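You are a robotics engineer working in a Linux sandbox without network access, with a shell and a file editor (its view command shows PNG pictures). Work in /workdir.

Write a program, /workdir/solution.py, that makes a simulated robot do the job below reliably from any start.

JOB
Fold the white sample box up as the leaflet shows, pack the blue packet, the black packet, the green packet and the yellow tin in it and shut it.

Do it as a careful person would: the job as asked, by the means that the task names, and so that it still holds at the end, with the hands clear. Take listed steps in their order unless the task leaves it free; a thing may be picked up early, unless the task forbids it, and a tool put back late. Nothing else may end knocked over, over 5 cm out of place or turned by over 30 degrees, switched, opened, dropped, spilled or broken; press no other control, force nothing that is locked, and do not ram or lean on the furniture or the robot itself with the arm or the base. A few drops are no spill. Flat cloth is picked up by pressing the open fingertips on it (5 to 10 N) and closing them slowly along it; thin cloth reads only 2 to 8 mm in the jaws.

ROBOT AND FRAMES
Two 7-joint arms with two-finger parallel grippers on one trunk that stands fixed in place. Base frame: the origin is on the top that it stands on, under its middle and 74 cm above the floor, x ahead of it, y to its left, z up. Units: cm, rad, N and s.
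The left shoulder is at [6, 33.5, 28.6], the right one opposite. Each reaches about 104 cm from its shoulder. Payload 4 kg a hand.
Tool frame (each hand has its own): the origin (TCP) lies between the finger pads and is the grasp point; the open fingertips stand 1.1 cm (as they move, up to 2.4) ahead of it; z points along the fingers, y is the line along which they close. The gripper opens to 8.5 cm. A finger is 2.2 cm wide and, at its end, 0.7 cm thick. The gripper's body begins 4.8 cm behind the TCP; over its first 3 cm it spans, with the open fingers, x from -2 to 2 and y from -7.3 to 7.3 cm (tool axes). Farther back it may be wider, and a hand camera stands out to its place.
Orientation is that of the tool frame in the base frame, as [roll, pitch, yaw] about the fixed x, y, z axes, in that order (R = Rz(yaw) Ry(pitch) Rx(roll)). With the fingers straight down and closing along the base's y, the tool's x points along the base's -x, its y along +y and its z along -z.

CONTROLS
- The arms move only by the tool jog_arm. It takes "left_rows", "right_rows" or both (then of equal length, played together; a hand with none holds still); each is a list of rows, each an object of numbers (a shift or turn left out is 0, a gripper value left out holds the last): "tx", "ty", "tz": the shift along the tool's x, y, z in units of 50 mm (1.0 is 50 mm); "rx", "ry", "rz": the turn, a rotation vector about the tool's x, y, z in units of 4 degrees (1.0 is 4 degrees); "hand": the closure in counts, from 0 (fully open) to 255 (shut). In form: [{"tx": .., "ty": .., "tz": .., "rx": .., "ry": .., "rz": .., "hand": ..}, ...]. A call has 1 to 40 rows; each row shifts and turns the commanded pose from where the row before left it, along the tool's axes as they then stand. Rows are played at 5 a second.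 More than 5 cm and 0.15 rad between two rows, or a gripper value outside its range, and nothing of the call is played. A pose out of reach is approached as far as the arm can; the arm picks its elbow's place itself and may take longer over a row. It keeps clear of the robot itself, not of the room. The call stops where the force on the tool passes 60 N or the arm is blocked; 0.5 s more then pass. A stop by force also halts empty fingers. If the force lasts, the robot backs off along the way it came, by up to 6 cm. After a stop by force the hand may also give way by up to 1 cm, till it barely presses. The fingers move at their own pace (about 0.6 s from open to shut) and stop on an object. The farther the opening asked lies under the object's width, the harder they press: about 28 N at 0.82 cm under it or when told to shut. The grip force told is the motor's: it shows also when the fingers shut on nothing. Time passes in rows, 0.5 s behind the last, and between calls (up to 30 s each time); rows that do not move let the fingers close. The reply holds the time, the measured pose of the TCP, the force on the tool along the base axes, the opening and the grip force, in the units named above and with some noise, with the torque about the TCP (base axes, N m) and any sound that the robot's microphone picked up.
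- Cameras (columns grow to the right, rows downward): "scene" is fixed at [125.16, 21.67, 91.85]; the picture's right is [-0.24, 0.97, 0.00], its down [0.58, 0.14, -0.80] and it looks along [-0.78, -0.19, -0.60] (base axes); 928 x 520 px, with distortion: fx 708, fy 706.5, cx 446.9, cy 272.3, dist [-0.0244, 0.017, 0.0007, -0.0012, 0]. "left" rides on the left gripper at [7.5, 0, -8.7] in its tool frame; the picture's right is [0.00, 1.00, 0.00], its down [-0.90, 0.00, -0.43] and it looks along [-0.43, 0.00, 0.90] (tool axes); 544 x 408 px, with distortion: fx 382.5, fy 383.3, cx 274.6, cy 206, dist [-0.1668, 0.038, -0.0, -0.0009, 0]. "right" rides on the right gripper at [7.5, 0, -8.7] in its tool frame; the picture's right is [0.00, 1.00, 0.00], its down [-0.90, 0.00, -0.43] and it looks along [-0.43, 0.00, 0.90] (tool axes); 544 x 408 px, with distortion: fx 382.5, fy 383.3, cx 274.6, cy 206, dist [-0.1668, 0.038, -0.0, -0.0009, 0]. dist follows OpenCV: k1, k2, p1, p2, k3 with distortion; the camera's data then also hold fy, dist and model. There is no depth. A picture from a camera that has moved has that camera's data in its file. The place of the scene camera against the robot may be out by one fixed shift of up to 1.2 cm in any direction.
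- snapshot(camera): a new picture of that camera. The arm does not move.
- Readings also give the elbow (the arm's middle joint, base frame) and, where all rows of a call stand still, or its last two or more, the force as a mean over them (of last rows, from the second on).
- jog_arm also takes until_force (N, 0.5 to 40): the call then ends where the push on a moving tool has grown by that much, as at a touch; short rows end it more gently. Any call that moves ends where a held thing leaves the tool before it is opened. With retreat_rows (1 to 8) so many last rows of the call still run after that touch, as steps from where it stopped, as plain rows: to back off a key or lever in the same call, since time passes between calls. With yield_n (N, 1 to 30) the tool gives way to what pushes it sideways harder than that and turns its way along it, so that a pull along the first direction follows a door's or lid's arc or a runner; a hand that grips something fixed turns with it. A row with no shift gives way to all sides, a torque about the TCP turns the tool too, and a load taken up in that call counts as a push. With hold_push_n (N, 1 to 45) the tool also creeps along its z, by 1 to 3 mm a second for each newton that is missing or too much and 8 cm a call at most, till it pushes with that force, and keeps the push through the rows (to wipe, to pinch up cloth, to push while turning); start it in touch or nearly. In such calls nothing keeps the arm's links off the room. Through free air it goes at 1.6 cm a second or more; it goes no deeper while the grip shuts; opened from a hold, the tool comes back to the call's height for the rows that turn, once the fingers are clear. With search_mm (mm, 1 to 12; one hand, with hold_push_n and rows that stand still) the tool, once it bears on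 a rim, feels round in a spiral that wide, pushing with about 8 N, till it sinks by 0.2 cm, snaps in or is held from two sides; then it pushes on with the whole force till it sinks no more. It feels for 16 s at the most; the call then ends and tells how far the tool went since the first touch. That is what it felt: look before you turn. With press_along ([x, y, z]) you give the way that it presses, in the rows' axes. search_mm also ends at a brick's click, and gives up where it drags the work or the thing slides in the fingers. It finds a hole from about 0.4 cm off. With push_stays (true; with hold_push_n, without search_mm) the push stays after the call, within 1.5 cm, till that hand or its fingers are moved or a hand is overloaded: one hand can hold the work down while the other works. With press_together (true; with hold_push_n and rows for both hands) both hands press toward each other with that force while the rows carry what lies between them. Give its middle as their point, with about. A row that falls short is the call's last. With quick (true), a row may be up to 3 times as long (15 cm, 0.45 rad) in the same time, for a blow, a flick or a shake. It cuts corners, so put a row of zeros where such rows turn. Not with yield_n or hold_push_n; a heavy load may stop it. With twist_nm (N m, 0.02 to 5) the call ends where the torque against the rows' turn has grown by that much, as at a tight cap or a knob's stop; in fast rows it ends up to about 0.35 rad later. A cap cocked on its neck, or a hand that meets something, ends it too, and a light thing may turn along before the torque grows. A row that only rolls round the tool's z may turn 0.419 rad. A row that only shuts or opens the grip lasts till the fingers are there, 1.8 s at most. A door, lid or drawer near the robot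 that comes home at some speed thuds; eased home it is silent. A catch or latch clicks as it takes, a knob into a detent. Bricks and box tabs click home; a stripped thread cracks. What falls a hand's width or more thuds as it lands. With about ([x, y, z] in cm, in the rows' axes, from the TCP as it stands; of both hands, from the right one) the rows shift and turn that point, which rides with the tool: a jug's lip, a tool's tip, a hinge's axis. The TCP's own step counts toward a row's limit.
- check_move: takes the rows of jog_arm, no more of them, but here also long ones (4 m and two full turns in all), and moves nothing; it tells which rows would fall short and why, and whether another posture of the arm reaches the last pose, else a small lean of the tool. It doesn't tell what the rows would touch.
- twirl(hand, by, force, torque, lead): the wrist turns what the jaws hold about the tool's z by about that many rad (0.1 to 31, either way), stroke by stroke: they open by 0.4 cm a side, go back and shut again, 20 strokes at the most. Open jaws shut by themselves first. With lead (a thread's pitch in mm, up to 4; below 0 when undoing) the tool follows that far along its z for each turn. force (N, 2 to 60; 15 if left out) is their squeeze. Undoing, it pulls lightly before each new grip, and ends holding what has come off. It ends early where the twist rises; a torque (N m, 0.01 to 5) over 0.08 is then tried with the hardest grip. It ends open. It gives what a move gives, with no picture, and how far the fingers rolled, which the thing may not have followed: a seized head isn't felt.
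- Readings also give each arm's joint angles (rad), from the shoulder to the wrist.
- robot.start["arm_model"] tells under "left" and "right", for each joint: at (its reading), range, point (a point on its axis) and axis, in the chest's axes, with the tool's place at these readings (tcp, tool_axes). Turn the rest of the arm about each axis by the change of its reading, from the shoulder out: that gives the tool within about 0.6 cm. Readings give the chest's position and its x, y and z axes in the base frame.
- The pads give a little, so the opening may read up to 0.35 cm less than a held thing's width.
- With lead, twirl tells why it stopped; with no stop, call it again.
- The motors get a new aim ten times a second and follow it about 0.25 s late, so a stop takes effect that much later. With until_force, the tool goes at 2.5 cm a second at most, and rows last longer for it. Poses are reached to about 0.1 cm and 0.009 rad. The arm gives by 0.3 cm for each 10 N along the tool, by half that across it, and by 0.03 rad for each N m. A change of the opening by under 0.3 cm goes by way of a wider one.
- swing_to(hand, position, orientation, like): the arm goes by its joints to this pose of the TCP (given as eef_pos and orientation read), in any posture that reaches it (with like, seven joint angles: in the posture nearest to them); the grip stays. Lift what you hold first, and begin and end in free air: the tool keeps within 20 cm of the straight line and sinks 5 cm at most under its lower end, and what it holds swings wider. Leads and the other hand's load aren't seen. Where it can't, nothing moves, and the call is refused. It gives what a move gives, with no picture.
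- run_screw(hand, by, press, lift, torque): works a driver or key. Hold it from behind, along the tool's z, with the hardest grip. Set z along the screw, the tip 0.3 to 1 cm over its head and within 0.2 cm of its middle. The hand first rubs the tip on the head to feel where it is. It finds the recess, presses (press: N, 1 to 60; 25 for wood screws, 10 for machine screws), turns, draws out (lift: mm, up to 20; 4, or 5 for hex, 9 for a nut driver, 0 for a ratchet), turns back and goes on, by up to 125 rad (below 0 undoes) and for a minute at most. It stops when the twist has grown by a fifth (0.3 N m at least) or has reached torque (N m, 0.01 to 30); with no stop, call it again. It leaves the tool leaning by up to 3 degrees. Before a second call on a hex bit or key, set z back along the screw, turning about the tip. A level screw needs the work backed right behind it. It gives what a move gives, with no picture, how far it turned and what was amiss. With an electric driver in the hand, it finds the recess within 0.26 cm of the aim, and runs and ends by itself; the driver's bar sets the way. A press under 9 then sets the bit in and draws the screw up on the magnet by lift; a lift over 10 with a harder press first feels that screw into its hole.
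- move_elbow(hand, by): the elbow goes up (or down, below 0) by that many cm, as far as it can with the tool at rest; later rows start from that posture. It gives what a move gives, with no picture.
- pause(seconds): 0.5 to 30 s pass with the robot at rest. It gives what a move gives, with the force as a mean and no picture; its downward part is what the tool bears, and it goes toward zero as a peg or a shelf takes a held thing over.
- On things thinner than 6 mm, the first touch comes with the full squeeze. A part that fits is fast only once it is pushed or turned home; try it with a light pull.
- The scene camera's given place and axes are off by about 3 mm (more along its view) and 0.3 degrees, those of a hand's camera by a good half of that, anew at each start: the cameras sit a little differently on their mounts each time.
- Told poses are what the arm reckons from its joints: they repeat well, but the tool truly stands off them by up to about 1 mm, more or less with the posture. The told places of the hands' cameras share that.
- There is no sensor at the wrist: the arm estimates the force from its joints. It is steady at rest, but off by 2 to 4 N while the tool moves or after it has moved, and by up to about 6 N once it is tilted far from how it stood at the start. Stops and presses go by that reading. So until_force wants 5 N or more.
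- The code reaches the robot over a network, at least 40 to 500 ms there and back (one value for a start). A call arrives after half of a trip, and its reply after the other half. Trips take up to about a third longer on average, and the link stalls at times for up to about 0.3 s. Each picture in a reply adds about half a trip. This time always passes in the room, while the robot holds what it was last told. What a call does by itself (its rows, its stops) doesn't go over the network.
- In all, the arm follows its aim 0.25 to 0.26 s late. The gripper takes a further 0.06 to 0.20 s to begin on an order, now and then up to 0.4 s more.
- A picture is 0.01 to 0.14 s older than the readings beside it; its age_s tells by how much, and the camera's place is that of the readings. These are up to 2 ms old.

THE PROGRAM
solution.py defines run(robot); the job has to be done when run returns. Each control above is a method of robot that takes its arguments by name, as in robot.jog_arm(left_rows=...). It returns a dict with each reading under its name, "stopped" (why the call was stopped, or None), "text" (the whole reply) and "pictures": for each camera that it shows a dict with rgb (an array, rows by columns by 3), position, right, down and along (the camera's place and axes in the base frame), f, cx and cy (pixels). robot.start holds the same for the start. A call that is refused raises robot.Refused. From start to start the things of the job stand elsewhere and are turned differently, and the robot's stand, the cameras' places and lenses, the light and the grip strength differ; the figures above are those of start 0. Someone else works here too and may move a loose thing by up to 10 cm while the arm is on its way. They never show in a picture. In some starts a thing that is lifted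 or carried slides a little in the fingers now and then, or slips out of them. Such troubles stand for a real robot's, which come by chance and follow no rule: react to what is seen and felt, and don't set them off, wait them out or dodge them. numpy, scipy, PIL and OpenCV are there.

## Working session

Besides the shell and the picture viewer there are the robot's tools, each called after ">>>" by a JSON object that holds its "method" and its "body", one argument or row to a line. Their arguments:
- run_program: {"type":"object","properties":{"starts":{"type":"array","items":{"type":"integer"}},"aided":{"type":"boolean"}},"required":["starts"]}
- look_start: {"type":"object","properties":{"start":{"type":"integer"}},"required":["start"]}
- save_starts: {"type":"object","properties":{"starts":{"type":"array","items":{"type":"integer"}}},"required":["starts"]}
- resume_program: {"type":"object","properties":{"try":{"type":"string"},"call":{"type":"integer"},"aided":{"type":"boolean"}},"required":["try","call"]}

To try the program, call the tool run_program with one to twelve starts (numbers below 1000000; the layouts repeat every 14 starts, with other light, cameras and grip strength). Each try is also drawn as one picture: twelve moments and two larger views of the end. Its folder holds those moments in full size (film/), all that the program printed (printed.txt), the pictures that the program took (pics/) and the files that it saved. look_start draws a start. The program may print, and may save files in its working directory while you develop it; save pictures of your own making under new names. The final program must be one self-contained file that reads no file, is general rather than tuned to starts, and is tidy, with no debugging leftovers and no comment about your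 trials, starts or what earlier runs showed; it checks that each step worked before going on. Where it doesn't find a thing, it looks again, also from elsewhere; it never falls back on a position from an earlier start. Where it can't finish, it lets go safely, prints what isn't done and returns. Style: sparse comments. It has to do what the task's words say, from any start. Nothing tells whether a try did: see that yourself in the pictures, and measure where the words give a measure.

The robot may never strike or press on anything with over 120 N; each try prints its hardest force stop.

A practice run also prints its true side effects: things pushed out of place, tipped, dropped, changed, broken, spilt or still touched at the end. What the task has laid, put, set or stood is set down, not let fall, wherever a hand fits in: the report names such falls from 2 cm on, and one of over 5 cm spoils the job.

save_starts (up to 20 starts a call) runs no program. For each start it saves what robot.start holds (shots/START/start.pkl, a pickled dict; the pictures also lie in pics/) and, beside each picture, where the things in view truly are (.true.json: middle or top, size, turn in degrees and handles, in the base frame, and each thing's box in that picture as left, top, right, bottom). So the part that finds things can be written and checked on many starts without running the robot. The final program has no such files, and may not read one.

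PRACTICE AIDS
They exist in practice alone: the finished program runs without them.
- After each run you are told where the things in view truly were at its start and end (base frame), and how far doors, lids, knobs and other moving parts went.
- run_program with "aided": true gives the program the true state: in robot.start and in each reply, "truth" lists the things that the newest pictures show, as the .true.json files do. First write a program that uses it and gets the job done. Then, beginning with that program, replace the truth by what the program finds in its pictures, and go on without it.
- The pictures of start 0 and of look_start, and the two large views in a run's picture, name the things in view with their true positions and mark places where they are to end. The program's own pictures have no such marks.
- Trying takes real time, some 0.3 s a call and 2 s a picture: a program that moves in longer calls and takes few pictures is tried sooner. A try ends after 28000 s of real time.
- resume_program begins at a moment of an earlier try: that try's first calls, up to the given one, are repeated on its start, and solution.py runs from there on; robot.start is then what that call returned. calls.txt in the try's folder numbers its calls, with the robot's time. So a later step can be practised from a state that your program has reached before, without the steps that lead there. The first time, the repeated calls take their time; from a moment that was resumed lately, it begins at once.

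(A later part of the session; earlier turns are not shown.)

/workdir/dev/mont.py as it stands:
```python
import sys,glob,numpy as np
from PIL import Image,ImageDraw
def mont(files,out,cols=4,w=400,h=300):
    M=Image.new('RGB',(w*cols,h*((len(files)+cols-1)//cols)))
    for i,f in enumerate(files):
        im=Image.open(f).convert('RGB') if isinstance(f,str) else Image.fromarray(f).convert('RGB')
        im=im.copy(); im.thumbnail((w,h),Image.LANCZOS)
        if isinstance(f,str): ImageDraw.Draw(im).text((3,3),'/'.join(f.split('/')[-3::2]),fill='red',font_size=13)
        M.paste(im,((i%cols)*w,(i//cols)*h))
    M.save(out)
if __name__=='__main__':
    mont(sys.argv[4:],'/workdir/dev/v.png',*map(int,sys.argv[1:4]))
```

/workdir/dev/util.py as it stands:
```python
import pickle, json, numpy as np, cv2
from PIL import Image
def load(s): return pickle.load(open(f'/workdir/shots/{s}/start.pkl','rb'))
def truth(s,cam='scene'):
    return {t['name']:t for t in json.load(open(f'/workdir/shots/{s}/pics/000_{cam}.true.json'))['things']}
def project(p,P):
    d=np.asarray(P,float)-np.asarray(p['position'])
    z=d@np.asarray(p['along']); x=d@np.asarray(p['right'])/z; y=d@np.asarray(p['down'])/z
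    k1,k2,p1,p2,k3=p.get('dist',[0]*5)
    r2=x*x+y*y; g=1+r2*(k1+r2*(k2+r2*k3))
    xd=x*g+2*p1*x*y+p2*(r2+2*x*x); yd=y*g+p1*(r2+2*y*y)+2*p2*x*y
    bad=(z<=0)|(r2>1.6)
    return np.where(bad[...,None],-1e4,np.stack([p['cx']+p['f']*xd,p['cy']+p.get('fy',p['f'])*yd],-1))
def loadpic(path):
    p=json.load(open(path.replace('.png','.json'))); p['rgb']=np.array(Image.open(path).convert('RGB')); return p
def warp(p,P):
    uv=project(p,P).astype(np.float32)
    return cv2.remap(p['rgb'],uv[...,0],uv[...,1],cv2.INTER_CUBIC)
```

```bash
cd /workdir; cat src/f_plan.py src/dbg.py
```

```text
# ---------------------------------------------------------------- choosing hands and places

ENOUGH, AMPLE = .7, 2.5
Choice = namedtuple('Choice', 'step work hand helper')


def spread(points, places):
    c, s = cos(places[:, 2:]), sin(places[:, 2:])
    x, y, z = np.asarray(points, float).T
    return np.stack([places[:, :1] + c * x - s * y, places[:, 1:2] + s * x + c * y, z + 0 * c], -1)


def touching(things, points, places):
    """Per place of the box, which of the things lie at these points."""
    world = spread(points[points[:, 2] < 2.5], places)
    return np.array([from_thing(name, at, world).min(1, initial=9) < 1.2 for name, at in things.items()],
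                    bool).reshape(len(things), len(places)).T


def is_flat(angles):
    return max(angles.get(('side', s), 0) for s in SIGNS) <= 60


def grips(angles):
    """Ways to take hold of the box: by a standing wall or, while it is flat, by pressing on it."""
    found = []
    walls = [(name, s) for name, s in itertools.product([('side', -1), ('side', 1), 'front'], SIGNS)
             if angles.get(name, 0) > 60]
    for name, flip in walls:
        _, out, distance, _ = PANELS[name]
        along, lean = np.cross(out, Z), 90 - min(angles[name], 90)
        thick, inset = (1, .33) if name == 'front' else (CARD, 0)
        for slant in (0, 25, -25):
            R = spin(out * cos(lean) - Z * sin(lean), np.radians(slant)) @ facing(down(-out, lean), flip * along)
            pose = tip(out * (distance - inset + 2.6 * sin(lean)) + 2.7 * Z, R, thick, grip=3.5)
            found.append(Way(abs(slant) / 50, take=[pose], hold=[(*pose[:2], thick - .8)]))
    if is_flat(angles):
        for spot, lean, turn in itertools.product(((0, 3), (0, -5), (0, 11)), (0, 20), range(0, 360, 90)):
            back = np.r_[polar(turn), 0]
            touch = tip((*spot, CARD + 1.1 * sin(lean)), facing(down(-back, lean), back), 6)
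            found.append(Way(lean / 40 + abs(spot[1] - 3) / 16, take=[raised(touch, .8)], hold=[(*touch[:3], -14 * Z)]))
    return found


class Planner:
    def __init__(self, room):
        self.room, self.doubts = room, Counter()

    def reach(self, hand, poses, places, roll_limit=3.3):
        """An arm's leeway in poses that are given in a frame at each of the places, and its balls."""
        centres, q = (np.stack(part, 1) for part in zip(*(balls(hand, *to_base(places, *pose[:2]), pose[2])
                                                          for pose in poses)))
        roll = abs(np.unwrap(q[..., 6], axis=1))
        return np.minimum.reduce([joint_margin(q), self.room.clearance(centres), (roll_limit - roll) * 6]).min(1), centres

    def footing(self, feet, places):
        feet = np.array(feet, float)
        return (from_grid(self.room.inland, spread(feet, places)) - feet[:, 2]).min(1) + ENOUGH

    def box_leeway(self, points, places):
        world = spread(points, places)
        return np.minimum(self.room.free(world).min(1), from_columns(world[:, points[:, 2] > 1]).min(1, initial=9))

    def rate(self, step, places, angles):
        """A mark for the best way to do a step at each place (below 0: none), and that way."""
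        marks, choices = np.full(len(places), -9.), [None] * len(places)
        limit = np.minimum(self.footing([*step.feet, (*box_middle(angles)[:2], 3)], places), AMPLE)
        for work, hand in itertools.product(step.works, HANDS):
            live = np.flatnonzero((limit >= ENOUGH) & (marks < limit - .2))
            margin, centres = self.reach(hand, work.keys, places[live])
            margin = np.minimum(margin, limit[live])
            for helper in work.helpers:
                choice = Choice(step, work, hand, helper)
                drawback = .3 * (work.drawback + (helper.drawback if helper else 0)) + .4 * self.doubts[choice]
                some = np.flatnonzero((margin >= ENOUGH) & (margin - drawback > marks[live] + .1))
                both = self.with_helper(choice, places[live[some]], centres[some], margin[some]) if helper else margin[some]
                mark = np.where(both >= ENOUGH, np.maximum(both - drawback, 0), -9)
                for i, value in zip(live[some], mark):
                    if value > marks[i]:
                        marks[i], choices[i] = value, choice
        live = np.flatnonzero(marks >= 0)
        free = self.box_leeway(step.sweep(angles), places[live])
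        marks[live] = np.where(free >= ENOUGH, np.minimum(marks[live], free), -9)
        return marks, choices

    def with_helper(self, choice, places, worker, margin):
        own, helper = self.reach(OTHER[choice.hand], choice.helper.keys, places)
        margin = np.minimum.reduce([margin, own, self.footing([(*choice.helper.foot, 2)], places)])
        for some in np.array_split(np.flatnonzero(margin >= ENOUGH), len(margin) // 500 + 1):
            a, b = worker[some, :, None], helper[some, None]
            between = np.minimum(apart(a, b, ARM), apart(a, b, HAND, ARM)).min((1, 2))
            margin[some] = np.minimum(margin[some], between - 1)
        return margin

    def choose(self, steps, place, angles):
        rated = [self.rate(step, place[None], angles) for step in steps]
        marks, choices = max(rated, key=lambda r: r[0][0])
        return choices[0] if marks[0] >= 0 else None

    def ways_about(self, place, angles, things):
        """The places that the box can be slid to, each with its cost, its forerunner and the grips that reach it."""
        ways = grips(angles)
        turns = 1 if is_flat(angles) else 36
        axes = [np.arange(low + (at - low) % 2, high, 2) for at, low, high in zip(place, (-10, -70), (80, 70))]
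        cells = np.stack(np.meshgrid(*axes, place[2] + 10 * np.arange(turns), indexing='ij'), -1)
        places, here = cells.reshape(-1, 3), norm(cells - place).argmin()
        footing = self.footing([(*box_middle(angles)[:2], 4), (0, 0, 3)], places)
        keep = np.flatnonzero(footing >= min(footing[here], ENOUGH))
        points = box_points(angles, 3.5)
        free = self.box_leeway(points, places[keep])
        passable = free >= min(free[keep == here][0] - .05, 1.2)
        keep, free = keep[passable], free[passable]
        options = list(itertools.product(ways, HANDS))
        held = np.array([self.reach(hand, way['take'], places[keep], 3)[0] >= ENOUGH for way, hand in options]).T
        usable = held.any(1) | (keep == here)
        keep, free, held = keep[usable], free[usable], held[usable]
        toll = (1 + 3 * ramp(free, 3, .5) + .5 * touching(things, points, places[keep]).sum(1)
                + ramp(from_columns(spread(points, places[keep])).min(1), 0, -2))
        number = np.full(len(places), -1)
        number[keep] = np.arange(len(keep))
        number = np.pad(number.reshape(cells.shape[:3]), ((1, 1), (1, 1), (0, 0)), constant_values=-1)
        edges = []
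        for move in itertools.product((-1, 0, 1), (-1, 0, 1), (0, 1) if turns > 1 else (0,)):
            other = np.roll(number, move, (0, 1, 2))
            a, b = number[(number >= 0) & (other >= 0)], other[(number >= 0) & (other >= 0)]
            shared = (held[a] & held[b]).any(1)
            edges.append(np.c_[a, b, norm(np.multiply(move, (1, 1, 1.3))) * (toll[a] + toll[b])][shared])
        a, b, length = np.concatenate(edges).T
        graph = sparse.csr_matrix((length, (a.astype(int), b.astype(int))), (len(keep),) * 2)
        cost, before = dijkstra(graph, False, np.flatnonzero(keep == here)[0], True)
        return places[keep], cost, before, held, options

    def worth(self, groups, places, angles, things, floor):
        """How much of the remaining work can be done at each place."""
        value, live = np.zeros(len(places)), np.arange(len(places))
        for rank, group in enumerate(groups):
            marks = np.array([self.rate(step, places[live], angles)[0] for step in group])
            for step, good in zip(group, marks >= floor):
                zone = np.r_[step.works[0].low()[::3], box_points(angles, 3.5)]
                value[live[good]] -= touching(things, zone, places[live[good]]).sum(1) * 5 / len(group)
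            value[live] += np.where(marks >= floor, 10 + 6 * marks, 0).sum(0)
            if rank == 0:
                value[(marks < floor).all(0)] = -np.inf
            live = live[(marks >= floor).all(0)]
            angles = {**angles, **{k: a for step in group for k, a in step.goal.items()}}
        return value

    def relocation(self, groups, place, angles, things):
        """The first slide toward a place where the work can go on: hand, grip and the places on the way."""
        places, cost, before, held, options = self.ways_about(place, angles, things)
        near = np.argsort(cost)[1:np.isfinite(cost).sum()]
        for floor in (1.2, 0):
            value = (self.worth(groups, places[near], angles, things, floor) - cost[near] / 2
                     - np.maximum(22 - places[near, 0], 0))
            if np.isfinite(value).any():
                break
        need(np.isfinite(value).any(), 'there is no place where the arms can do the next fold')
        path = [near[value.argmax()]]
        while before[path[0]] >= 0:
            path.insert(0, before[path[0]])
        turns = np.unwrap(places[path, 2], period=360)
        return np.c_[places[path, :2], turns], held[path], options

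    def viewpoint(self, focus, height, tilts, liking):
        """A hand and a pose for a picture of a point; liking(hand, pose) decides among those within reach."""
        options = []
        for hand, azimuth, (rank, tilt) in itertools.product(HANDS, range(0, 360, 20), enumerate(tilts)):
            out = np.r_[polar(azimuth), 0]
            R = facing(down(out, tilt), out)
            pose = focus + height * (Z + out * np.tan(np.radians(21 - tilt))) - R @ (7.5, 0, -8.7), R, OPEN
            margin = self.reach(hand, [pose], np.zeros((1, 3)), 2.9)[0][0]
            sight = np.linspace(focus + 3 * Z, pose[0], 12)
            if margin > 1.5:
                clear = min(from_columns(sight).min(), self.room.free(sight).min(), 8)
                options.append((liking(hand, pose) - rank + clear / 2 + min(margin, 5) / 3, hand, pose))
        need(options, 'no hand can get a look')
        return max(options, key=lambda option: option[0])[1:]

    def can_hold(self, hand, grasp, gap, places, obstacles):
        pose = grasp.p, grasp.R, gap
        margin, centres = self.reach(hand, [raised(pose, 7), pose], places, 3.1)
        near = (obstacles.query(centres[:, 1, HAND])[0] - RADII[HAND]).min(1)
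        margin = np.minimum(np.minimum(margin, near + 1), AMPLE)
        return np.where(margin >= ENOUGH, margin, -np.inf)

    def transfer(self, name, source, targets, merits, obstacles, worst):
        """The best hand, grasp and target for moving a thing, or None."""
        best, found = -np.inf, None
        for grasp, hand in itertools.product(grasps(name), HANDS):
            drawback = grasp.drawback + self.doubts[name, hand, grasp.R.tobytes()]
            if grasp.drawback > worst or AMPLE + merits.max(initial=-np.inf) - drawback <= best:
                continue
            take = self.can_hold(hand, grasp, grasp.opening, source[None], obstacles)[0]
            live = np.flatnonzero(take + merits - drawback > best)
            if len(live):
                put = self.can_hold(hand, grasp, grasp.width + .8, targets[live], obstacles)
                value = np.minimum(take, put) + merits[live] - drawback
                if value.max() > best:
                    best, found = value.max(), (hand, grasp, targets[live[value.argmax()]])
        return found


# ======== development only
import pickle, time, os, traceback, builtins
np.set_printoptions(precision=2, suppress=True, linewidth=170)
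TRUTH, NCALL, JOB, T0 = {}, [0], [None], time.time()
def log(*a):
    with open('log.txt', 'a') as f: builtins.print(*a, file=f)
def print(*a): log('##', ' '.join(map(str, a))[:110])
SHORT = {('side',-1):'left side',('side',1):'right side','front':'front wall','top':'wall top','inner':'inner wall','back':'back wall','lid':'lid','flap':'flap'}
def nm(k): return k if isinstance(k, str) else k[0][0] + ''.join('-+'[x > 0] for x in k[1:])
_call = Rig.call
def call(self, control, **kw):
    NCALL[0] += 1
    r = _call(self, control, **kw)
    if r.get('truth') and r.get('pictures'):
        self.fresh = {t['name'].replace('white sample box ', ''): t for t in r['truth']}; TRUTH.update(self.fresh)
    extra = [l for l in r['text'].split('\n') if l and not l.startswith(('left_', 'right_', 'clock', 'chest', 'left joints allow', 'right joints allow', 'taken', 'stops so far'))]
    if extra and control != 'move_elbow' and 'left the tool' not in extra[0]: log('     >>', NCALL[0], control, ' | '.join(extra).split('; the commanded')[0][:150])
    return r
Rig.call = call
def true_place():
    t = TRUTH.get('inside')
    if t: return np.r_[(np.array(t['top']) - to_base((0, 0, t['yaw']), (0, .17, 0)))[:2], t['yaw']]
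def state(job):
    s = 'at %s' % np.round(np.r_[job.place[:2], wrap(job.place[2])], 1); tp = true_place()
    if tp is not None: s += ' err %s %.1f' % (to_local(tp, job.place * [1, 1, 0])[:2], wrap(job.place[2] - tp[2]))
    return s
def true_angles(skip=()):
    return ' '.join('%s=%.0f' % (''.join(w[0] for w in k.split()) + ('ng' if 'wing' in k else ''), v['now']) for k, v in sorted(TRUTH.items()) if 'now' in v and abs(v['now']) > 1 and not any(w in k for w in skip))
def wrapm(cls, name, before=None, after=None):
    f = getattr(cls, name)
    def g(self, *a, **k):
        if before: before(self, *a, **k)
        r = f(self, *a, **k)
        if after: after(self, r, *a, **k)
        return r
    setattr(cls, name, g)
def stamp(j): return '[%d %.0fs %.0fr]' % (NCALL[0], j.rig.reading['clock'], time.time() - T0)
KEEP = []
_init = View.__init__
def vinit(self, camera, picture, bodies, room=None):
    self.raw = (camera, picture, bodies); _init(self, camera, picture, bodies, room)
View.__init__ = vinit
def looked(j, r, focus=None, loose=(), *a, **k):
    if loose or box_match(j.views, *j.box)[0] < .9: log('   look', state(j), 'm%.2f' % box_match(j.views, *j.box)[0], 'n%d' % len(j.views), *['%s=%d' % (nm(n), j.angles.get(n, 0)) for n in loose], '|', true_angles(('ear', 'side') if 'front' in j.angles or 'inner' in j.angles else ()) if loose else '')
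    pickle.dump(([v.raw for v in j.views], j.place, j.angles, loose, dict(TRUTH), j.whites), open('look%03d.pkl' % NCALL[0], 'wb'))
def save(j):
    pickle.dump(dict(room=j.rig.room.__dict__, place=j.place, angles=j.angles, things=j.things, packed=j.packed, whites=j.whites, views=[v.raw for v in j.views], todo=[s.name for g in j.groups for s in g]), open('state%03d.pkl' % NCALL[0], 'wb'))
def therr(j, n): return '' if n not in TRUTH or n not in j.things else 'err %s' % (j.things[n][:2] - TRUTH[n]['centre'][:2])
wrapm(Job, 'look_at_box', None, looked)
wrapm(Job, 'advance', save)
wrapm(Job, 'map_room', None, lambda j, r, vs: pickle.dump(([v.raw for v in vs], j.place, j.things, j.whites), open('survey.pkl', 'wb')))
wrapm(Job, 'survey', None, lambda j, r: log(stamp(j), 'survey', state(j), *['%s %s' % (n[:3], np.round(p).astype(int)) for n, p in j.things.items()]))
wrapm(Job, 'fold', lambda j, c: log(stamp(j), 'FOLD', nm(c.step.name), c.hand, c.step.works.index(c.work), c.work.helpers.index(c.helper)))
wrapm(Job, 'slide', lambda j, h, w, p: log(stamp(j), 'SLIDE', h, np.round(w.poses[0][0]), w.drawback, 'to', np.round(np.r_[p[-1][:2], wrap(p[-1][2])], 1), len(p)))
wrapm(Job, 'carry', lambda j, n, h, g, t, l=0: log(stamp(j), 'PACK' if l else 'PARK', n, h, 'db%.1f' % g.drawback, np.round(j.things[n]), '->', np.round(t), therr(j, n)))
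wrapm(Job, 'find', None, lambda j, r, n: log('   found', n, np.round(j.things[n]), therr(j, n)))
wrapm(Job, 'box_stayed', None, lambda j, r, h: log('   hover', r, state(j)) if not r else None)
wrapm(Act, 'bears', None, lambda a, r, p, d: log('   settle %.2f bears %.2f' % (displaced(a.held_at, a.place), r)))
wrapm(Rig, 'press', None, lambda g, r, h, t, f: log('   press', h, 'F', np.round(g.reading[h + '_force']), 'miss', g.pose(h)[0] - t[0]) if abs(g.reading[h + '_force'][2] - f) > 6 else 0)
SHOTS = []
def verbose(act, hand):
    if not VERBOSE or JOB[0].last.name not in VERBOSE[0]: return
    g = act.rig; p = to_local(act.place, g.pose(hand)[0]); B = spin(Z, np.radians(act.place[2]))
    s = '%s p %s lag %s F %s gap %.2f' % (hand[0], p, g.lag(hand) @ B, np.round(g.reading[hand + '_force'] @ B), g.gap(hand))
    line = traceback.extract_stack()[-4].line
    pic = g.picture('scene'); v = View('scene', pic, {}); u = v.project(to_base(act.place, (0, -8 if JOB[0].last.name == 'front' else 16 if JOB[0].last.name == 'back' else 3, 8))).astype(int)
    im = cv2.getRectSubPix(np.asarray(pic['rgb']), (300, 225), (float(u[0]), float(u[1])))
    tag = line[line.find('['):].replace("'", '').split(',')[0] if '[' in line else line[4:14]
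    SHOTS.append(cv2.putText(im.copy(), tag, (3, 14), 0, .5, (255, 0, 0), 1))
    cv2.imwrite('shots%d.png' % ((len(SHOTS) - 1) // 16), np.vstack([np.hstack((SHOTS[(len(SHOTS) - 1) // 16 * 16:] + [0 * im] * 16)[i:i + 4]) for i in range(0, 16, 4)])[..., ::-1])
    tp = true_place()
    log('     ', NCALL[0], tag, s, '|', true_angles(VERBOSE[1]), '|', to_local(act.place, tp * [1, 1, 0])[:2], '%.0f' % wrap(tp[2] - act.place[2]))
wrapm(Act, 'work', None, lambda a, r, *k: verbose(a, a.worker))
wrapm(Act, 'help', None, lambda a, r, *k: verbose(a, OTHER[a.worker]))
_survey = Job.survey
def survey(self):
    JOB[0] = self
    global RESUME
    if isinstance(RESUME, list):
        def when(r): return float(open('/workdir/runs/%s/calls.txt' % r[0]).read().split('\n')[r[1] - 1].split()[1])
        RESUME = '/workdir/runs/%s/state%03d.pkl' % min(RESUME, key=lambda r: abs(when(r) - self.rig.reading['clock']))
        log(RESUME)
    if RESUME:
        d = pickle.load(open(RESUME, 'rb')); room = Room.__new__(Room); room.__dict__.update(d['room'])
        self.rig.room, self.planner = room, Planner(room)
        self.place, self.angles, self.things, self.packed, self.whites = (d[k] for k in ('place', 'angles', 'things', 'packed', 'whites'))
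        self.views = [View(*raw, room) for raw in d['views']]
        for v in self.views: v.balance(*self.whites[v.camera])
        self.groups = [g for g in ([s for s in g if s.name in d['todo'] + ['back'] * ('back' not in self.angles)] for g in self.groups) if g]
        NCALL[0] = int(RESUME[-7:-4])
        if VERBOSE and len(VERBOSE) > 3: stay = Job.box_stayed; Job.box_stayed = lambda j, h: (stay(j, h), setattr(j, 'place', j.place + to_base((0, 0, j.place[2]), VERBOSE[3])))[0]
    else: _survey(self)
Job.survey = survey
_adv = Job.advance
def adv(self):
    if STOP and STOP not in [s.name for g in self.groups for s in g] or VERBOSE and self.planner.doubts.total() >= VERBOSE[2]: save(self); self.groups = []; return True
    return _adv(self)
Job.advance = adv
_rinit = Rig.__init__
def rinit(self, robot):
    if 'left_eef_pos' not in robot.start: robot.start.update(robot.pause(seconds=.5)); NCALL[0] += 1
    _rinit(self, robot)
Rig.__init__ = rinit
_run = run
def run(robot):
    try: _run(robot)
    except Exception: log(traceback.format_exc()); raise
    log('END', '%.0fr' % (time.time() - T0), true_angles())
```

```bash
cd /workdir; cat src/g_job.py
```

```text
# ---------------------------------------------------------------- the job

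SURVEY = ((30, 22, -150), (42, 14, -90), (27, 15, -10), (56, 36, 0), (36, 46, 80), (46, 10, 30))
MOST_SETBACKS = 4
HOLDING = 28
RESTS = ((40, 40), (32, 22), (30, 56), (55, 45), (14, 63))


class Act:
    """Plays a step's stretches at the box's place."""

    def __init__(self, rig, choice, place, angles):
        self.rig, self.worker, self.other, self.angles = rig, choice.hand, choice.helper, angles
        self.place, self.held_at = place, place

    def work(self, poses, step=1.):
        self.rig.go(self.worker, placed(self.place, poses), step)

    def help(self, poses, step=1.):
        self.rig.go(OTHER[self.worker], placed(self.held_at, poses), step)

    def hold(self):
        self.rig.press(OTHER[self.worker], placed(self.held_at, self.other['press'])[1], HOLDING)

    def settle_on(self, pose, out):
        """Corrects the box's place by where the pressing fingers really meet its edge."""
        for _ in range(4):
            miss = (to_local(self.place, self.rig.pose(self.worker)[0]) - pose[0]) @ out
            if abs(miss) < .08:
                break
            self.place = self.place + to_base((0, 0, self.place[2]), miss * out)
            need(displaced(self.place, self.held_at) < 1.6, 'the blank gives way')
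            self.work([pose], .4)

    def bears(self, pose, direction):
        """Share of the intended push that meets resistance."""
        direction = to_base((0, 0, self.place[2]), direction)
        intended = self.rig.give(self.worker) @ placed(self.place, [pose])[0][3]
        return self.rig.lag(self.worker) @ direction / (intended @ direction)


class Job:
    def __init__(self, robot):
        self.rig, self.groups = Rig(robot), all_steps()
        self.place, self.angles, self.things, self.packed = None, {}, {}, {}
        self.whites, self.views, self.planner, self.rechecked, self.last = {}, [], None, None, None

    @property
    def box(self):
        return self.place, self.angles

    @property
    def height(self):
        return max(box_points(self.angles)[:, 2].max() + 4, 9)

    # ---- looking

    def shoot(self, camera):
        view = View(camera, self.rig.picture(camera), {h: self.rig.body(h) for h in HANDS}, self.rig.room)
        if camera in self.whites:
            view.balance(*self.whites[camera])
        return view

    def tour(self, height):
        views = []
        for k in range(len(SURVEY)):
            goals = {}
            for hand, (x, y, azimuth) in zip(HANDS, (SURVEY[k], SURVEY[k - 2])):
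                camera_side = np.r_[polar(azimuth * SIDE[hand]), 0]
                goals[hand] = np.array([x, y * SIDE[hand], height]), facing(-Z, camera_side), OPEN
            self.rig.travel(goals, height)
            views += [self.shoot(camera) for camera in HANDS + ('scene',) * (k in (1, 4))]
        return views

    def survey(self):
        views = []
        for height in (40, 36, 44):
            views += self.tour(height)
            for camera in HANDS + ('scene',):
                self.whites[camera] = guess_white([v for v in views if v.camera == camera])
            for view in views:
                view.balance(*self.whites[view.camera])
            self.place = find_box(views, {})
            roomy = Room(views, self.place, {}).roomy
            found = {name: find_thing(views, name, self.box, roomy) for name in THINGS}
            self.things = {name: place for name, (place, quality) in found.items() if quality > .3}
            seen = box_match(views, *self.box)[0] > .75
            if seen and len(self.things) == len(THINGS):
                break
        need(seen, 'the flat box was not found')
        need(len(self.things) == len(THINGS), 'not found: ' + ', '.join(set(THINGS) - set(self.things)))
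        self.rig.room = Room(views, self.place, self.things)
        self.planner = Planner(self.rig.room)
        self.look_at_box((0, 6), count=2)
        self.map_room(views + self.views)

    def map_room(self, views):
        """Looks straight down past the nearest tall things, to learn how much of the space before them is free."""
        wanted = (norm(GROUND[..., :2] - self.place[:2]) < 36) & (from_columns(GROUND) > 5) & (GROUND[..., 0] > 2)
        for left in range(3, -1, -1):
            room = self.rig.room = self.planner.room = Room(views, self.place, self.things)
            tall = GROUND[wanted & room.solid[..., 11]]
            if not left or not len(tall):
                break
            spot = tall[(norm(tall[:, :2] - self.place[:2]) - tall[:, 0] / 2).argmin()]
            wanted &= norm(GROUND - spot) > 12
            try:
                views.append(self.look(spot, spot + 10 * np.array([X, Y, -X, -Y]), height=52, tilts=(21, 14)))
            except Trouble as trouble:
                print('Setback:', trouble)

    def bring(self, goals, poses=(), sight=None, height=0):
        """Moves hands to their goals; an idle one waits clear of the coming poses and of a line of sight."""
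        if len(goals) == 1:
            (hand, goal), = goals.items()
            idle = OTHER[hand]
            busy = np.array([balls(hand, *pose[:2], OPEN)[0] for pose in (goal, *poses)])

            def clearance(pose):
                own = balls(idle, *pose[:2], OPEN)[0]
                seen = 99 if sight is None else (norm(own[:, None] - sight) - RADII[:, None]).min() - 3
                return min(apart(own, busy).min(), seen, 8) - norm(pose[0] - now[0]) / 100
            now = self.rig.pose(idle)
            rests = [(np.array([x, y * SIDE[idle], 38.]), facing(-Z, np.array([x - 6, (y - 33.5) * SIDE[idle], 0])))
                     for x, y in RESTS]
            rest = max(rests + [now] * int(now[0][2] > 28), key=clearance)
            goals = goals if rest is now else {**goals, idle: rest}
        self.rig.travel(goals, max(height, self.height))

    def look(self, focus, around, earlier=(), height=40, tilts=(18, 4, -10), toward=None):
        """A picture from above, from another side than the earlier ones."""
        def liking(hand, pose):
            p, R = self.rig.pose(hand)
            alike = max((view.axes[0] @ pose[1][:, 1] for view in earlier), default=0)
            effort = norm(pose[0] - p) / 40 + abs(posture(hand, *pose[:2])[6] - self.rig.joints(hand)[6]) / 2
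            return (toward(pose[1][:, 0]) if toward else 0) - effort - 2.5 * max(alike, -.3)
        hand, pose = self.planner.viewpoint(focus, height, tilts, liking)
        self.bring({hand: pose}, sight=np.concatenate([around + (pose[0] - around) * u for u in (.1, .35, .6, .85)]))
        return self.shoot(hand)

    def look_at_box(self, focus=(0, 0), loose=(), shapes=(), count=1, **manner):
        """Measures the box's place and the hinges named in loose, and tells its shape from the other ones given."""
        def fit(place):
            fits = [fit_box(views, place, angles) for angles in (self.angles, *shapes)]
            best = max(fits, key=lambda fit: fit[2] + 4 * (fit is fits[0]))
            place, angles, _ = fit_box(views, *best[:2], loose, .4) if loose else best
            return box_match(views, place, angles)[0], place, angles

        views = []
        for _ in range(count + 2):
            views.append(self.look(to_base(self.place, (*focus, 0)), to_base(self.place, box_points(self.angles, 8)),
                                   views, toward=lambda side: abs(side[:2] @ polar(self.place[2])), **manner))
            if len(views) < count:
                continue
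            best = fit(self.place)
            if best[0] < .85:
                near = norm(GROUND[..., :2] - self.place[:2]) < 16
                moved = fit(find_box(views, best[2], near, self.place[2] + np.arange(-60, 61, 5)))
                best = moved if moved[0] > best[0] + .05 else best
            if best[0] >= .85:
                break
        need(best[0] > .75, 'the box does not look as it should')
        self.place, self.angles, self.views = *best[1:], views
        for name, at in self.things.items():
            if in_view(views, name, at) and fit_thing(views, name, at, self.box)[1] < .3:
                self.find(name)

    def find(self, name):
        """Looks for a thing near its last place, then all over the table."""
        last, views = self.things[name] * [1, 1, 0], []
        ring = last + 10 * np.array([X, Y, -X, -Y])
        for attempt in range(4):
            views += [self.look(last, ring, views)] if attempt < 2 else self.tour(40)
            place, quality = find_thing(views, name, self.box, self.rig.room.roomy & (
                norm(GROUND - last) < (22 if attempt < 2 else 200)))
            if quality > (.5 if attempt == 0 else .3):
                self.things[name] = place
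                return
        raise Trouble(f'the {name} is not to be found')

    def box_stayed(self, hand):
        """A hovering hand's picture can only raise a doubt, which a look from above then settles."""
        near, before = [self.shoot(hand)], self.place
        share = box_match(near, *self.box)[0]
        other = fit_box(near, *self.box, step=1.5)[0]
        if share > .6 and (displaced(before, other) < 1.4 or box_match(near, other, self.angles)[0] < share + .08):
            return True
        if self.rechecked is not None and displaced(before, self.rechecked) < .7:
            return True
        self.look_at_box((0, 6))
        self.rechecked = before
        return False

    # ---- moving things

    def others(self, name):
        packed = {other: np.r_[to_base(self.place, at * [1, 1, 0])[:2], at[2] + self.place[2]]
                  for other, at in self.packed.items()}
        return {other: at for other, at in {**self.things, **packed}.items() if other != name}

    def obstacles(self, name):
        box = to_base(self.place, box_points(self.angles, 1))
        tops = [edge_points(np.array_split(solid(other, at), 2)[1], .7)
                for other, at in self.others(name).items()]
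        return cKDTree(np.concatenate([box[box[:, 2] > 1]] + tops))

    def carry(self, name, hand, grasp, target, level=0.):
        """Picks a thing up and sets it down at target. False if it was not where it had been seen."""
        rig, source = self.rig, self.things[name]

        def at(place, z, gap=None):
            return placed(place, [(grasp.p + z * Z, grasp.R, gap)])[0]
        self.bring({hand: at(source, 7, grasp.opening)}, [at(source, 0), at((source + target) / 2, 7), at(target, 0)])
        seen, quality = fit_thing([self.shoot(hand)], name, source, self.box)
        seen[2] = source[2] + wrap(2 * (seen[2] - source[2])) / 2
        if quality < .3 or norm(seen[:2] - source[:2]) > 1.5 or abs(seen[2] - source[2]) > 15:
            self.find(name)
            return False
        self.planner.doubts[name, hand, grasp.R.tobytes()] += 1
        on_card = CARD * on_grid([to_base(self.place, mid) for mid, _ in panels(self.angles).values()])
        rig.go(hand, [at(seen, 7)], 2)
        rig.lower(hand, at(seen, from_grid(on_card, seen[None])[0]))
        held = rig.grip(hand, grasp.width - 1)
        need(held > grasp.width - .7, f'the {name} is not between the fingers')
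        rig.carrying, self.things[name] = hand, seen
        try:
            rig.travel({hand: at(target, 7.2)}, 10, straight=True)
            need(rig.gap(hand) > held - .4, f'the {name} slipped out')
            rig.play({hand: [at(target, level)]}, .5, until_force=8)
            need(rig.pose(hand)[0][2] < at(target, level)[0][2] + 2.2, f'the {name} does not go down')
        finally:
            self.things[name] = np.r_[rig.pose(hand)[0][:2], target[2]]
        rig.grip(hand, grasp.width + .8)
        rig.carrying, self.things[name] = None, target
        rig.rise(hand, self.height + 1)
        self.planner.doubts[name, hand, grasp.R.tobytes()] -= 1
        return True

    def spots(self, name, zones):
        """Free places for a thing on the table, and their merits. zones: points to keep off, most urgent first."""
        room, radius = self.rig.room, norm(footprint(name)).max()
        points = GROUND[::2, ::2].reshape(-1, 3)
        points = points[(from_grid(room.inland, points) > 3.5) & (room.free(points) > radius + 2)
                        & (from_columns(points) > radius + 3)]
        spare = np.min([from_thing(*other, points) - radius for other in self.others(name).items()], 0).clip(max=5)
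        away = np.array([cKDTree(zone[:, :2]).query(points[:, :2])[0] - radius for zone in zones])
        merits = (4 * np.cumprod(away > 1.5, 0).mean(0) + 3 * (away.min(0) > 1.5) + np.clip(away.min(0), 0, 9) / 4
                  + spare / 3 + np.minimum(from_grid(room.inland, points), 7) / 3
                  + np.minimum(room.free(points), 10) / 4 - np.maximum(12 - points[:, 0], 0) / 3
                  - norm(points[:, :2] - self.things[name][:2]) / 40)
        good = (spare > 1) & (away[:2].min(0) > 1.2)
        yaws = np.arange(0, 360, 30)
        return (points[good, None] + yaws[:, None] * Z).reshape(-1, 3), merits[good].repeat(len(yaws))

    def park(self, name, zones):
        zones = [to_base(self.place, box_points(self.angles, 2))] + zones
        move = self.planner.transfer(name, self.things[name], *self.spots(name, zones), self.obstacles(name), 9)
        need(move, f'the {name} cannot be put aside')
        self.carry(name, *move)

    def slots(self, name):
        """Places for a thing in the box, and their merits."""
        local = np.array([(*SLOTS[name], yaw) for yaw in (90, 270)] + list(itertools.product(
            np.arange(-6, 6.1, .5), np.arange(-5, 5.1, .5), range(0, 360, 90))))
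        outline = edge_points(np.array_split(solid(name, np.zeros(3)), 2)[0], 1)
        inside = (abs(spread(outline, local)[..., :2] - (0, .3)) < (7.8, 6.7)).all((1, 2))
        places = np.c_[to_base(self.place, local * [1, 1, 0])[:, :2], local[:, 2] + self.place[2]]
        spare = np.min([from_thing(*other, spread(outline, places)).min(1) for other in self.others(name).items()], 0)
        merits = (4 * np.minimum(spare, .5) - 1.5 * norm(local[:, :2] - SLOTS[name])
                  - 3 * (local[:, 2] % 180 == 0) * ('tin' not in name))
        return places[inside & (spare > .1)], merits[inside & (spare > .1)]

    def pack(self, name):
        slots, merits = self.slots(name)
        obstacles = self.obstacles(name)
        need(len(slots), f'there is no room for the {name}')
        move = self.planner.transfer(name, self.things[name], slots, merits, obstacles, 2.6)
        if not move:
            return self.hand_over(name, slots[np.argsort(-merits)[:8]], obstacles)
        if not self.carry(name, *move, CARD):
            return False
        self.look_at_box()
        place = self.things[name] = fit_thing(self.views, name, self.things[name], self.box, .2, [0])[0]
        need((abs(to_local(self.place, solid(name, place))[:, :2]) < (8.8, 8)).all(), f'the {name} is not in the box')
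        self.packed[name] = np.r_[to_local(self.place, place * [1, 1, 0])[:2], self.things.pop(name)[2] - self.place[2]]
        return True

    def hand_over(self, name, slots, obstacles):
        """Sets a thing down where a hand that reaches into the box can take it."""
        box = to_base(self.place, box_points(self.angles, 2))
        spots, merits = self.spots(name, [box])
        onward = np.full(len(spots), -np.inf)
        for grasp, hand in itertools.product([g for g in grasps(name) if g.drawback < .6], HANDS):
            if self.planner.can_hold(hand, grasp, grasp.width + .8, slots, obstacles).max() > 0:
                onward = np.maximum(onward, self.planner.can_hold(hand, grasp, grasp.opening, spots, obstacles))
        move = self.planner.transfer(name, self.things[name], spots, merits + 2 * onward, obstacles, 9)
        need(move, f'no hand can bring the {name} to the box')
        self.carry(name, *move)

    def in_the_way(self, points, places):
        hits = touching(self.things, points, places)
        return [name for name, hit in zip(self.things, hits.any(0)) if hit]

    def relocate(self):
        """Slides the box some way toward a better place, or first puts aside what lies in its path."""
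        path, held, options = self.planner.relocation(self.groups, *self.box, self.things)
        points = box_points(self.angles, 2)
        blocked = touching(self.things, points, path).any(1)
        free = np.argmax(blocked[1:]) if blocked[1:].any() else len(path) - 1
        runs = np.minimum(np.cumprod(held, 0).sum(0) - 1, min(free, 10) if is_flat(self.angles) else free)
        if free < min(3, len(path) - 1):
            name = self.in_the_way(points, path[free + 1][None])[0]
            return self.park(name, list(spread(points, path[free + 1:])))
        best = np.argmax([run - 2 * way.drawback - 9 * (run < 1) - self.planner.doubts[hand, way.foot]
                          for run, (way, hand) in zip(runs, options)])
        (way, hand), path = options[best], path[:runs[best] + 1]
        self.slide(hand, way, path)

    def slide(self, hand, way, path):
        rig = self.rig
        self.bring({hand: placed(self.place, [way.hover])[0]}, [placed(at, way['take'])[0] for at in path[::2]])
        if not self.box_stayed(hand):
            return
        rig.go(hand, placed(self.place, [way.hover]), 2)
        rig.lower(hand, placed(self.place, way['take'])[0])
        rig.go(hand, placed(self.place, way['hold'] * 3), .5)
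        path = np.r_[[self.place], ndimage.uniform_filter1d(path, 3, 0)[1:-1], path[-1:]]
        try:
            rig.go(hand, [placed(at, way['hold'])[0] for at in path], 1, .06)
        finally:
            p, R = rig.pose(hand)
            self.place = min(path, key=lambda at: norm(to_base(at, way['hold'][0][0]) - p)
                             + 10 * norm(turn_between(to_base(at, p, way['hold'][0][1])[1], R)))
        rig.go(hand, placed(self.place, way['take'] * 3 + [way.hover]), 2)
        self.look_at_box((0, 6))

    # ---- folding

    def fold(self, choice):
        step, ways = choice.step, {OTHER[choice.hand]: choice.helper, choice.hand: choice.work}
        ways = {hand: way for hand, way in ways.items() if way}
        zone = np.concatenate([step.sweep(self.angles)] + [way.low() for way in ways.values()])
        for name in self.in_the_way(zone, self.place[None]):
            return self.park(name, [to_base(self.place, zone)])
        self.bring({hand: placed(self.place, [way.hover])[0] for hand, way in ways.items()},
                   placed(self.place, choice.work.keys))
        if not self.box_stayed(choice.hand):
            return False
        self.planner.doubts[choice] += 1
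        self.last = step
        for hand, way in ways.items():
            self.rig.go(hand, placed(self.place, [way.hover]), 2)
            self.rig.lower(hand, placed(self.place, way.poses[:1])[0])
        step.perform(Act(self.rig, choice, *self.box), choice.work)
        for hand in reversed(ways):
            self.rig.rise(hand, self.height)
        before, self.angles = self.angles, {**self.angles, **step.goal}
        self.look_at_box(step.focus, [step.name], [{**before, **shape} for shape in [{}] + step.halfway], **step.manner)
        need(all(self.angles.get(name, 0) >= min(step.least, angle - 5) for name, angle in step.goal.items() if step.least),
             f'the fold stands at only {self.angles[step.name]} degrees')
        self.angles = {**before, **step.goal}
        return True

    def let_go(self):
        rig = self.rig
        for hand in HANDS:
            rig.aim[hand] = rig.pose(hand)
            if rig.pose(hand)[0][2] > 25:
                continue
            if rig.carrying == hand and rig.reading[hand + '_gripper_force'] > 8:
                rig.play({hand: [raised((*rig.aim[hand], None), 2.6 - rig.aim[hand][0][2])]}, .5, until_force=8)
            rig.play({hand: [(*rig.aim[hand], min(rig.gap(hand) + 1.2, OPEN))] * 3})
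        rig.carrying = None
        rig.disentangle(self.height + 3)

    def advance(self):
        steps = self.groups[0]
        choice = self.planner.choose(steps, *self.box)
        if not choice:
            return self.relocate()
        if self.pack(choice.step.name) if isinstance(choice.step, Pack) else self.fold(choice):
            steps.remove(choice.step)
            self.groups = [group for group in self.groups if group]
            return True

    def take_stock(self):
        """After a setback: how far has the last fold come?"""
        step = self.last
        if not step or step not in self.groups[0]:
            return self.look_at_box((0, 4), count=2)
        flat = {name: 0 for name in step.goal}
        self.look_at_box(step.focus, [step.name], [{**self.angles, **shape} for shape in (flat, step.goal, *step.halfway)], 2)

    def withdraw(self):
        self.let_go()
        self.rig.travel({hand: ready(hand) for hand in HANDS}, self.height)

    def run(self):
        self.survey()
        setbacks, idle, upset = 0, 0, False
        while self.groups:
            need(idle < 20, 'the work makes no headway')
            try:
                if upset:
                    self.withdraw()
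                    self.take_stock()
                setbacks, idle, upset = (0, 0, False) if self.advance() else (setbacks, idle + 1, False)
            except Trouble as trouble:
                print('Setback:', trouble)
                setbacks, upset = setbacks + 1, True
                need(setbacks < MOST_SETBACKS, trouble)


def run(robot):
    job = Job(robot)
    try:
        job.run()
        print('The box is folded, packed and shut.')
    except Trouble as trouble:
        print(f'Stopped, as {trouble}. Not done:', ', '.join(str(step.name) for group in job.groups for step in group))
    try:
        job.withdraw()
    except Trouble as trouble:
        print('The hands could not draw back all the way:', trouble)
```

```bash
cd /workdir; cat runs/042_start5/log.txt | cut -c1-200 | tail -70
```

```text
[37 88s 96r] survey at [ 13.6 -16.3  33.2] err [ 0.04 -0.13] 0.2 blu [ 29 -51  34] bla [ 32 -35 105] gre [ 39 -39 132] yel [ 24 -43  30]
[37 88s 97r] SLIDE left [1. 3. 3.] 0.5 to [  7.6 -20.3  33.2] 4
[48 116s 118r] FOLD s+ left 0 23
## Setback: no free way for the arms
[53 133s 131r] FOLD s+ left 0 23
   settle 0.11 bears 0.86
   look at [  8.6 -19.5  32.7] err [0.18 0.09] 0.7 m1.00 n1 s+=91 | rbe=-13 rfe=-13 rs=86
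[72 185s 189r] PARK black packet right db0.5 [ 32. -35. 105.] -> [ 34. -60.  30.] err [0.3 0. ]
[83 225s 226r] SLIDE right [9. 1. 5.] 0.5 to [ 22.6 -19.5  42.7] 8
[94 264s 257r] PARK green packet right db0.0 [ 39. -39. 132.] -> [38. 18. 30.] err [0.1 0.2]
     >> 102 jog_arm stopped in row 15 (right hand): the force on the tool changed by as much as was asked
[104 299s 286r] SLIDE right [ 9. -1.  5.] 0.5 to [ 42.6 -25.5  83.4] 11
[114 337s 308r] FOLD s- right 0 0
   settle 0.10 bears 0.94
   look at [ 42.6 -25.3  83.8] err [ 0.01 -0.12] 0.8 m0.93 n1 s-=88 | lbe=-14 lfe=-14 ls=86 rbe=-13 rfe=-13 rs=85
[134 393s 354r] FOLD e-- right 1 0
   look at [ 42.2 -25.2  84.2] err [0.04 0.32] 1.2 m0.91 n1 e--=97 | lbe=-14 lfe=86 ls=86 rbe=-13 rfe=-13 rs=85
[154 452s 394r] FOLD e+- right 1 13
   look at [ 42.3 -25.3  83.6] err [0.05 0.18] 0.6 m0.95 n1 e+-=97 | lbe=-14 lfe=86 ls=86 rbe=-13 rfe=87 rs=86
[172 501s 435r] PARK yellow tin right db0.5 [ 24. -43.  30.] -> [12.  0. 30.] err [ 0.25 -0.05]
## Setback: the yellow tin is not between the fingers
   found yellow tin [ 31. -40.   0.] err [ 0.15 -0.1 ]
[187 540s 467r] PARK yellow tin right db0.5 [ 31. -40.   0.] -> [ 12.   0. 300.] err [ 0.15 -0.1 ]
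     >> 194 jog_arm stopped in row 15 (right hand): the force on the tool changed by as much as was asked
[196 572s 495r] SLIDE right [-9.  0.  5.] 0.0 to [ 42.7 -27.3 113.6] 4
[205 600s 524r] PARK blue packet right db0.5 [ 29. -51.  34.] -> [ 14. -12.  30.] err [ 0.3 -0.1]
[215 634s 553r] SLIDE right [-9.  0.  5.] 0.0 to [ 44.4 -29.5 143.8] 4
[224 664s 581r] PARK black packet right db0.0 [ 34. -60.  30.] -> [ 12.  12. 150.] err [ 0.  -0.1]
     >> 232 jog_arm stopped in row 15 (right hand): the force on the tool changed by as much as was asked
[234 703s 613r] SLIDE right [-9.  0.  5.] 0.0 to [  44.6  -41.1 -176.2] 7
[243 737s 632r] FOLD e-+ right 1 5
   look at [  44.6  -41.4 -175.8] err [-0.09  0.19] 0.2 m0.96 n1 e-+=86 | lbe=85 lfe=86 ls=86 rbe=-13 rfe=87 rs=86
[259 781s 660r] FOLD e++ right 0 5
   look at [  44.4  -41.5 -176. ] err [0.09 0.22] 0.0 m0.98 n1 e++=89 | lbe=85 lfe=86 ls=86 rbe=87 rfe=87 rs=85
[275 824s 688r] FOLD inner left 0 0
   settle 0.11 bears 0.78
   look at [  44.6  -41.2 -175.6] err [-0.13 -0.08] 0.4 m0.99 n1 inner=18 | iw=13 wt=6
[290 864s 722r] SLIDE right [-9.  0.  5.] 0.0 to [ 40.6 -47.2  -5.6] 18
[300 898s 747r] FOLD front right 0 3
     >> 307 jog_arm stopped in row 11 (left hand): the arm was blocked
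## Setback: the left hand stopped: stopped in row 11 (left hand): the arm was blocked; the commanded pose is now 
   look at [ 40.5 -47.4  -5.6] err [ 0.11 -0.39] 0.4 m0.93 n2 front=-2 | iw=13 wt=6
[318 950s 777r] FOLD front right 0 1
   hover False at [ 40.6 -47.3  -5.6] err [ 0.17 -0.33] 0.4
[323 970s 788r] FOLD front right 0 1
     >> 337 jog_arm stopped in row 1 (left hand): the arm was blocked
## Setback: the left hand stopped: stopped in row 1 (left hand): the arm was blocked; the commanded pose is now t
   look at [ 40.4 -47.5  -5.8] err [-0.05 -0.27] 0.2 m0.93 n2 front=48 | fw=45 iw=13 wt=4
[347 1038s 833r] FOLD front right 0 3
     >> 354 jog_arm stopped in row 11 (left hand): the arm was blocked
## Setback: the left hand stopped: stopped in row 11 (left hand): the arm was blocked; the commanded pose is now 
   look at [ 40.1 -47.7  -6.2] err [-0.06 -0.23] -0.2 m0.91 n2 front=49 | fw=45 iw=14 wt=5
[365 1087s 863r] FOLD front right 0 2
## Setback: the tabs did not click home
## Stopped, as the tabs did not click home. Not done: front, ('wing', -1), ('wing', 1), flap, blue packet, black 
END 959r fw=45 iw=14 lbe=79 lfe=86 ls=80 rbe=77 rfe=87 rs=69 wt=5
```

```bash
cd /workdir; cat dev/t4.py; cat dev/ed.py; cat dev/off.py; cat dev/data.py
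```

```text
exec(open('off.py').read())
ims=[]; G=all_steps()
for l in map(int,sys.argv[1:]):
    room,place,found=load(l); P=Planner(room); angles={}; boxes=[(place,{})]; groups=[list(g) for g in G]; out=[]; things=dict(found)
    try:
      while groups:
        c=P.choose(groups[0],place,angles)
        if c is None:
            t=time.time(); path,held,opt=P.relocation(groups,place,angles,things); place=path[-1]; place[2]=wrap(place[2]); boxes.append((place,dict(angles)))
            runs=0;i=0
            while i<len(path)-1: i+=np.cumprod(held[i:],0).sum(0).max()-1; runs+=1
            hit=touching(things,box_points(angles),path).any(0); old=dict(things); things={k:v for (k,v),h in zip(old.items(),hit) if not h}
            out.append('\n   MOVE %s n=%d grips=%d %.0fs hit=%s:'%(np.round(place).astype(int),len(path),runs,time.time()-t,[k[:3] for k,h in zip(old,hit) if h])); continue
        m=P.rate(c.step,place[None],angles)[0][0]
        hit=touching(things,np.r_[c.work.low(),c.step.sweep(angles)],place[None])[0]
        out.append('%s%s%.1f%s'%(c.step.name[:3] if isinstance(c.step.name,str) else c.step.name[0][0]+''.join('-+'[x>0] for x in c.step.name[1:]),c.hand[0].upper(),m,''.join('!'+k[:3] for k,h in zip(things,hit) if h)))
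        angles.update(c.step.goal); groups[0].remove(c.step); things.pop(c.step.name,0)
        if not groups[0]: groups.pop(0)
    except Trouble as e: out.append('FAIL '+str(e))
    print(l,*out,flush=True); ims.append(draw(room,boxes,found,l))
mont(ims,'v%s.png'%sys.argv[1],3,560,440)
def sub(f,a,b,n=1):
    p='/workdir/src/'+f; s=open(p).read()
    assert s.count(a)>=1,(f,a)
    assert n==0 or s.count(a)==n,(f,a,s.count(a))
    open(p,'w').write(s.replace(a,b))
def cut(f,a,b,new):
    p='/workdir/src/'+f; s=open(p).read(); i=s.index(a); j=s.index(b,i) if b else len(s)
    open(p,'w').write(s[:i]+new+s[j:])
for f in 'a_base b_rig c_model d_vision e_steps f_plan'.split(): exec(open(f'/workdir/src/{f}.py').read())
import pickle,time,sys
from mont import mont
np.set_printoptions(precision=2,suppress=True,linewidth=170)
def load(l):
    d,place,found=pickle.load(open(f'/workdir/dev/rooms/room{l}.pkl','rb')); room=Room.__new__(Room); room.__dict__.update(d); return room,place,found
def draw(room,boxes=(),things={},label='',k=4,dots=()):
    H=(room.solid*(room.LEVELS+2)).max(-1)
    im=np.where(room.top[...,None],[200,170,140],[60,120,40]).astype(np.uint8)
    im[H>0]=cv2.applyColorMap((H*8).astype(np.uint8),cv2.COLORMAP_JET)[...,::-1][H>0]; im[from_columns(GROUND)<0]=0
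    im=cv2.resize(im,None,fx=k,fy=k,interpolation=0)
    px=lambda p:np.round((p[...,:2]-GRID_ORIGIN+.5)[...,::-1]*k).astype(np.int32)
    for n,p in things.items(): cv2.fillConvexPoly(im,cv2.convexHull(px(solid(n,p))),{'bl':(0,0,0) if 'ack ' in n else (0,0,255),'gr':(0,200,0),'ye':(255,255,0)}[n[:2]])
    cols=[(255,255,255),(255,0,255),(255,0,0),(0,255,255),(255,128,0),(0,0,128),(128,0,0),(0,80,0)]
    for i,(place,ang) in enumerate(boxes):
        for mid,_ in panels(ang).values(): cv2.polylines(im,[px(to_base(place,mid))],True,cols[i%8],1)
    for d in dots: cv2.circle(im,tuple(int(c) for c in px(np.array(d))),3,(255,0,0),-1)
    im=np.ascontiguousarray(im[::-1,::-1][20*k:,20*k:-20*k]); cv2.putText(im,str(label),(5,25),0,.9,(255,255,0),2); return im
def state(run,n):
    d=pickle.load(open('/workdir/runs/%s/state%03d.pkl'%(run,n),'rb')); room=Room.__new__(Room); room.__dict__.update(d['room']); d['room']=room; return d
def look(run,n,room=None):
    raws,place,angles,loose,truth,whites=pickle.load(open('/workdir/runs/%s/look%03d.pkl'%(run,n),'rb'))
    vs=[]
    for raw in raws:
        v=View(*raw,room); v.balance(*whites[v.camera]); p=raw[1]
        K=lambda fx,fy:np.array([[fx,0,p['cx']],[0,fy,p['cy']],[0,0,1]])
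        v.rgb=cv2.undistort(np.asarray(p['rgb']),K(p['f'],p.get('fy',p['f'])),np.array(p.get('dist',[0]*5),float),None,K(v.f,v.f)); vs.append(v)
    return vs,place,angles,truth
def wire(v,place,angles,im=None,col=(255,0,0)):
    im=v.rgb.copy() if im is None else im
    for mid,_ in panels(angles).values(): cv2.polylines(im,[np.round(v.project(to_base(place,mid))).astype(np.int32)],True,col,1)
    return im
def show(ims,name='v.png'):
    h=max(i.shape[0] for i in ims); cv2.imwrite('/workdir/dev/'+name,np.hstack([np.pad(i,((0,h-i.shape[0]),(0,0),(0,0))) for i in ims])[...,::-1])
import json
def picview(run,name,whites,room=None,gap=OPEN):
    p=json.load(open('/workdir/runs/%s/pics/%s.json'%(run,name))); p['rgb']=cv2.imread('/workdir/runs/%s/pics/%s.png'%(run,name))[...,::-1].copy(); h=name.split('_')[1]
    r,dn,al=(np.array(p[k]) for k in('right','down','along')); x=-.903*dn-.43*al; z=-.43*dn+.903*al; R=np.stack([x,r,z],1); t=np.array(p['position'])-R@(7.5,0,-8.7)
    v=View(h,p,{h:balls(h,t,R,gap)[0]},room); v.balance(*whites[h]); K=lambda fx,fy:np.array([[fx,0,p['cx']],[0,fy,p['cy']],[0,0,1]])
    v.rgb=cv2.undistort(p['rgb'],K(p['f'],p['fy']),np.array(p['dist'],float),None,K(v.f,v.f)); return v
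import pickle,glob,numpy as np,json
from util import *
BOX={0:(17.6,-13.6,115),1:(17,-4.1,-160),2:(53.2,14.3,-175),3:(52.5,17,176),4:(23.4,-28.4,43),5:(13.4,-16.3,33),6:(51.4,2.6,-157),7:(52.2,13.5,177),8:(23.9,.4,161),9:(50.6,11.6,160),10:(12.2,-15.3,145),11:(19.9,-7.7,-161),12:(10.7,-12.7,142),13:(47.9,13.3,-173)}
def surveys():
    for f in sorted(glob.glob('/workdir/runs/031_start*/survey.pkl')):
        s=int(f.split('start')[1].split('/')[0]); pics,T=pickle.load(open(f,'rb')); yield s,pics,T
```

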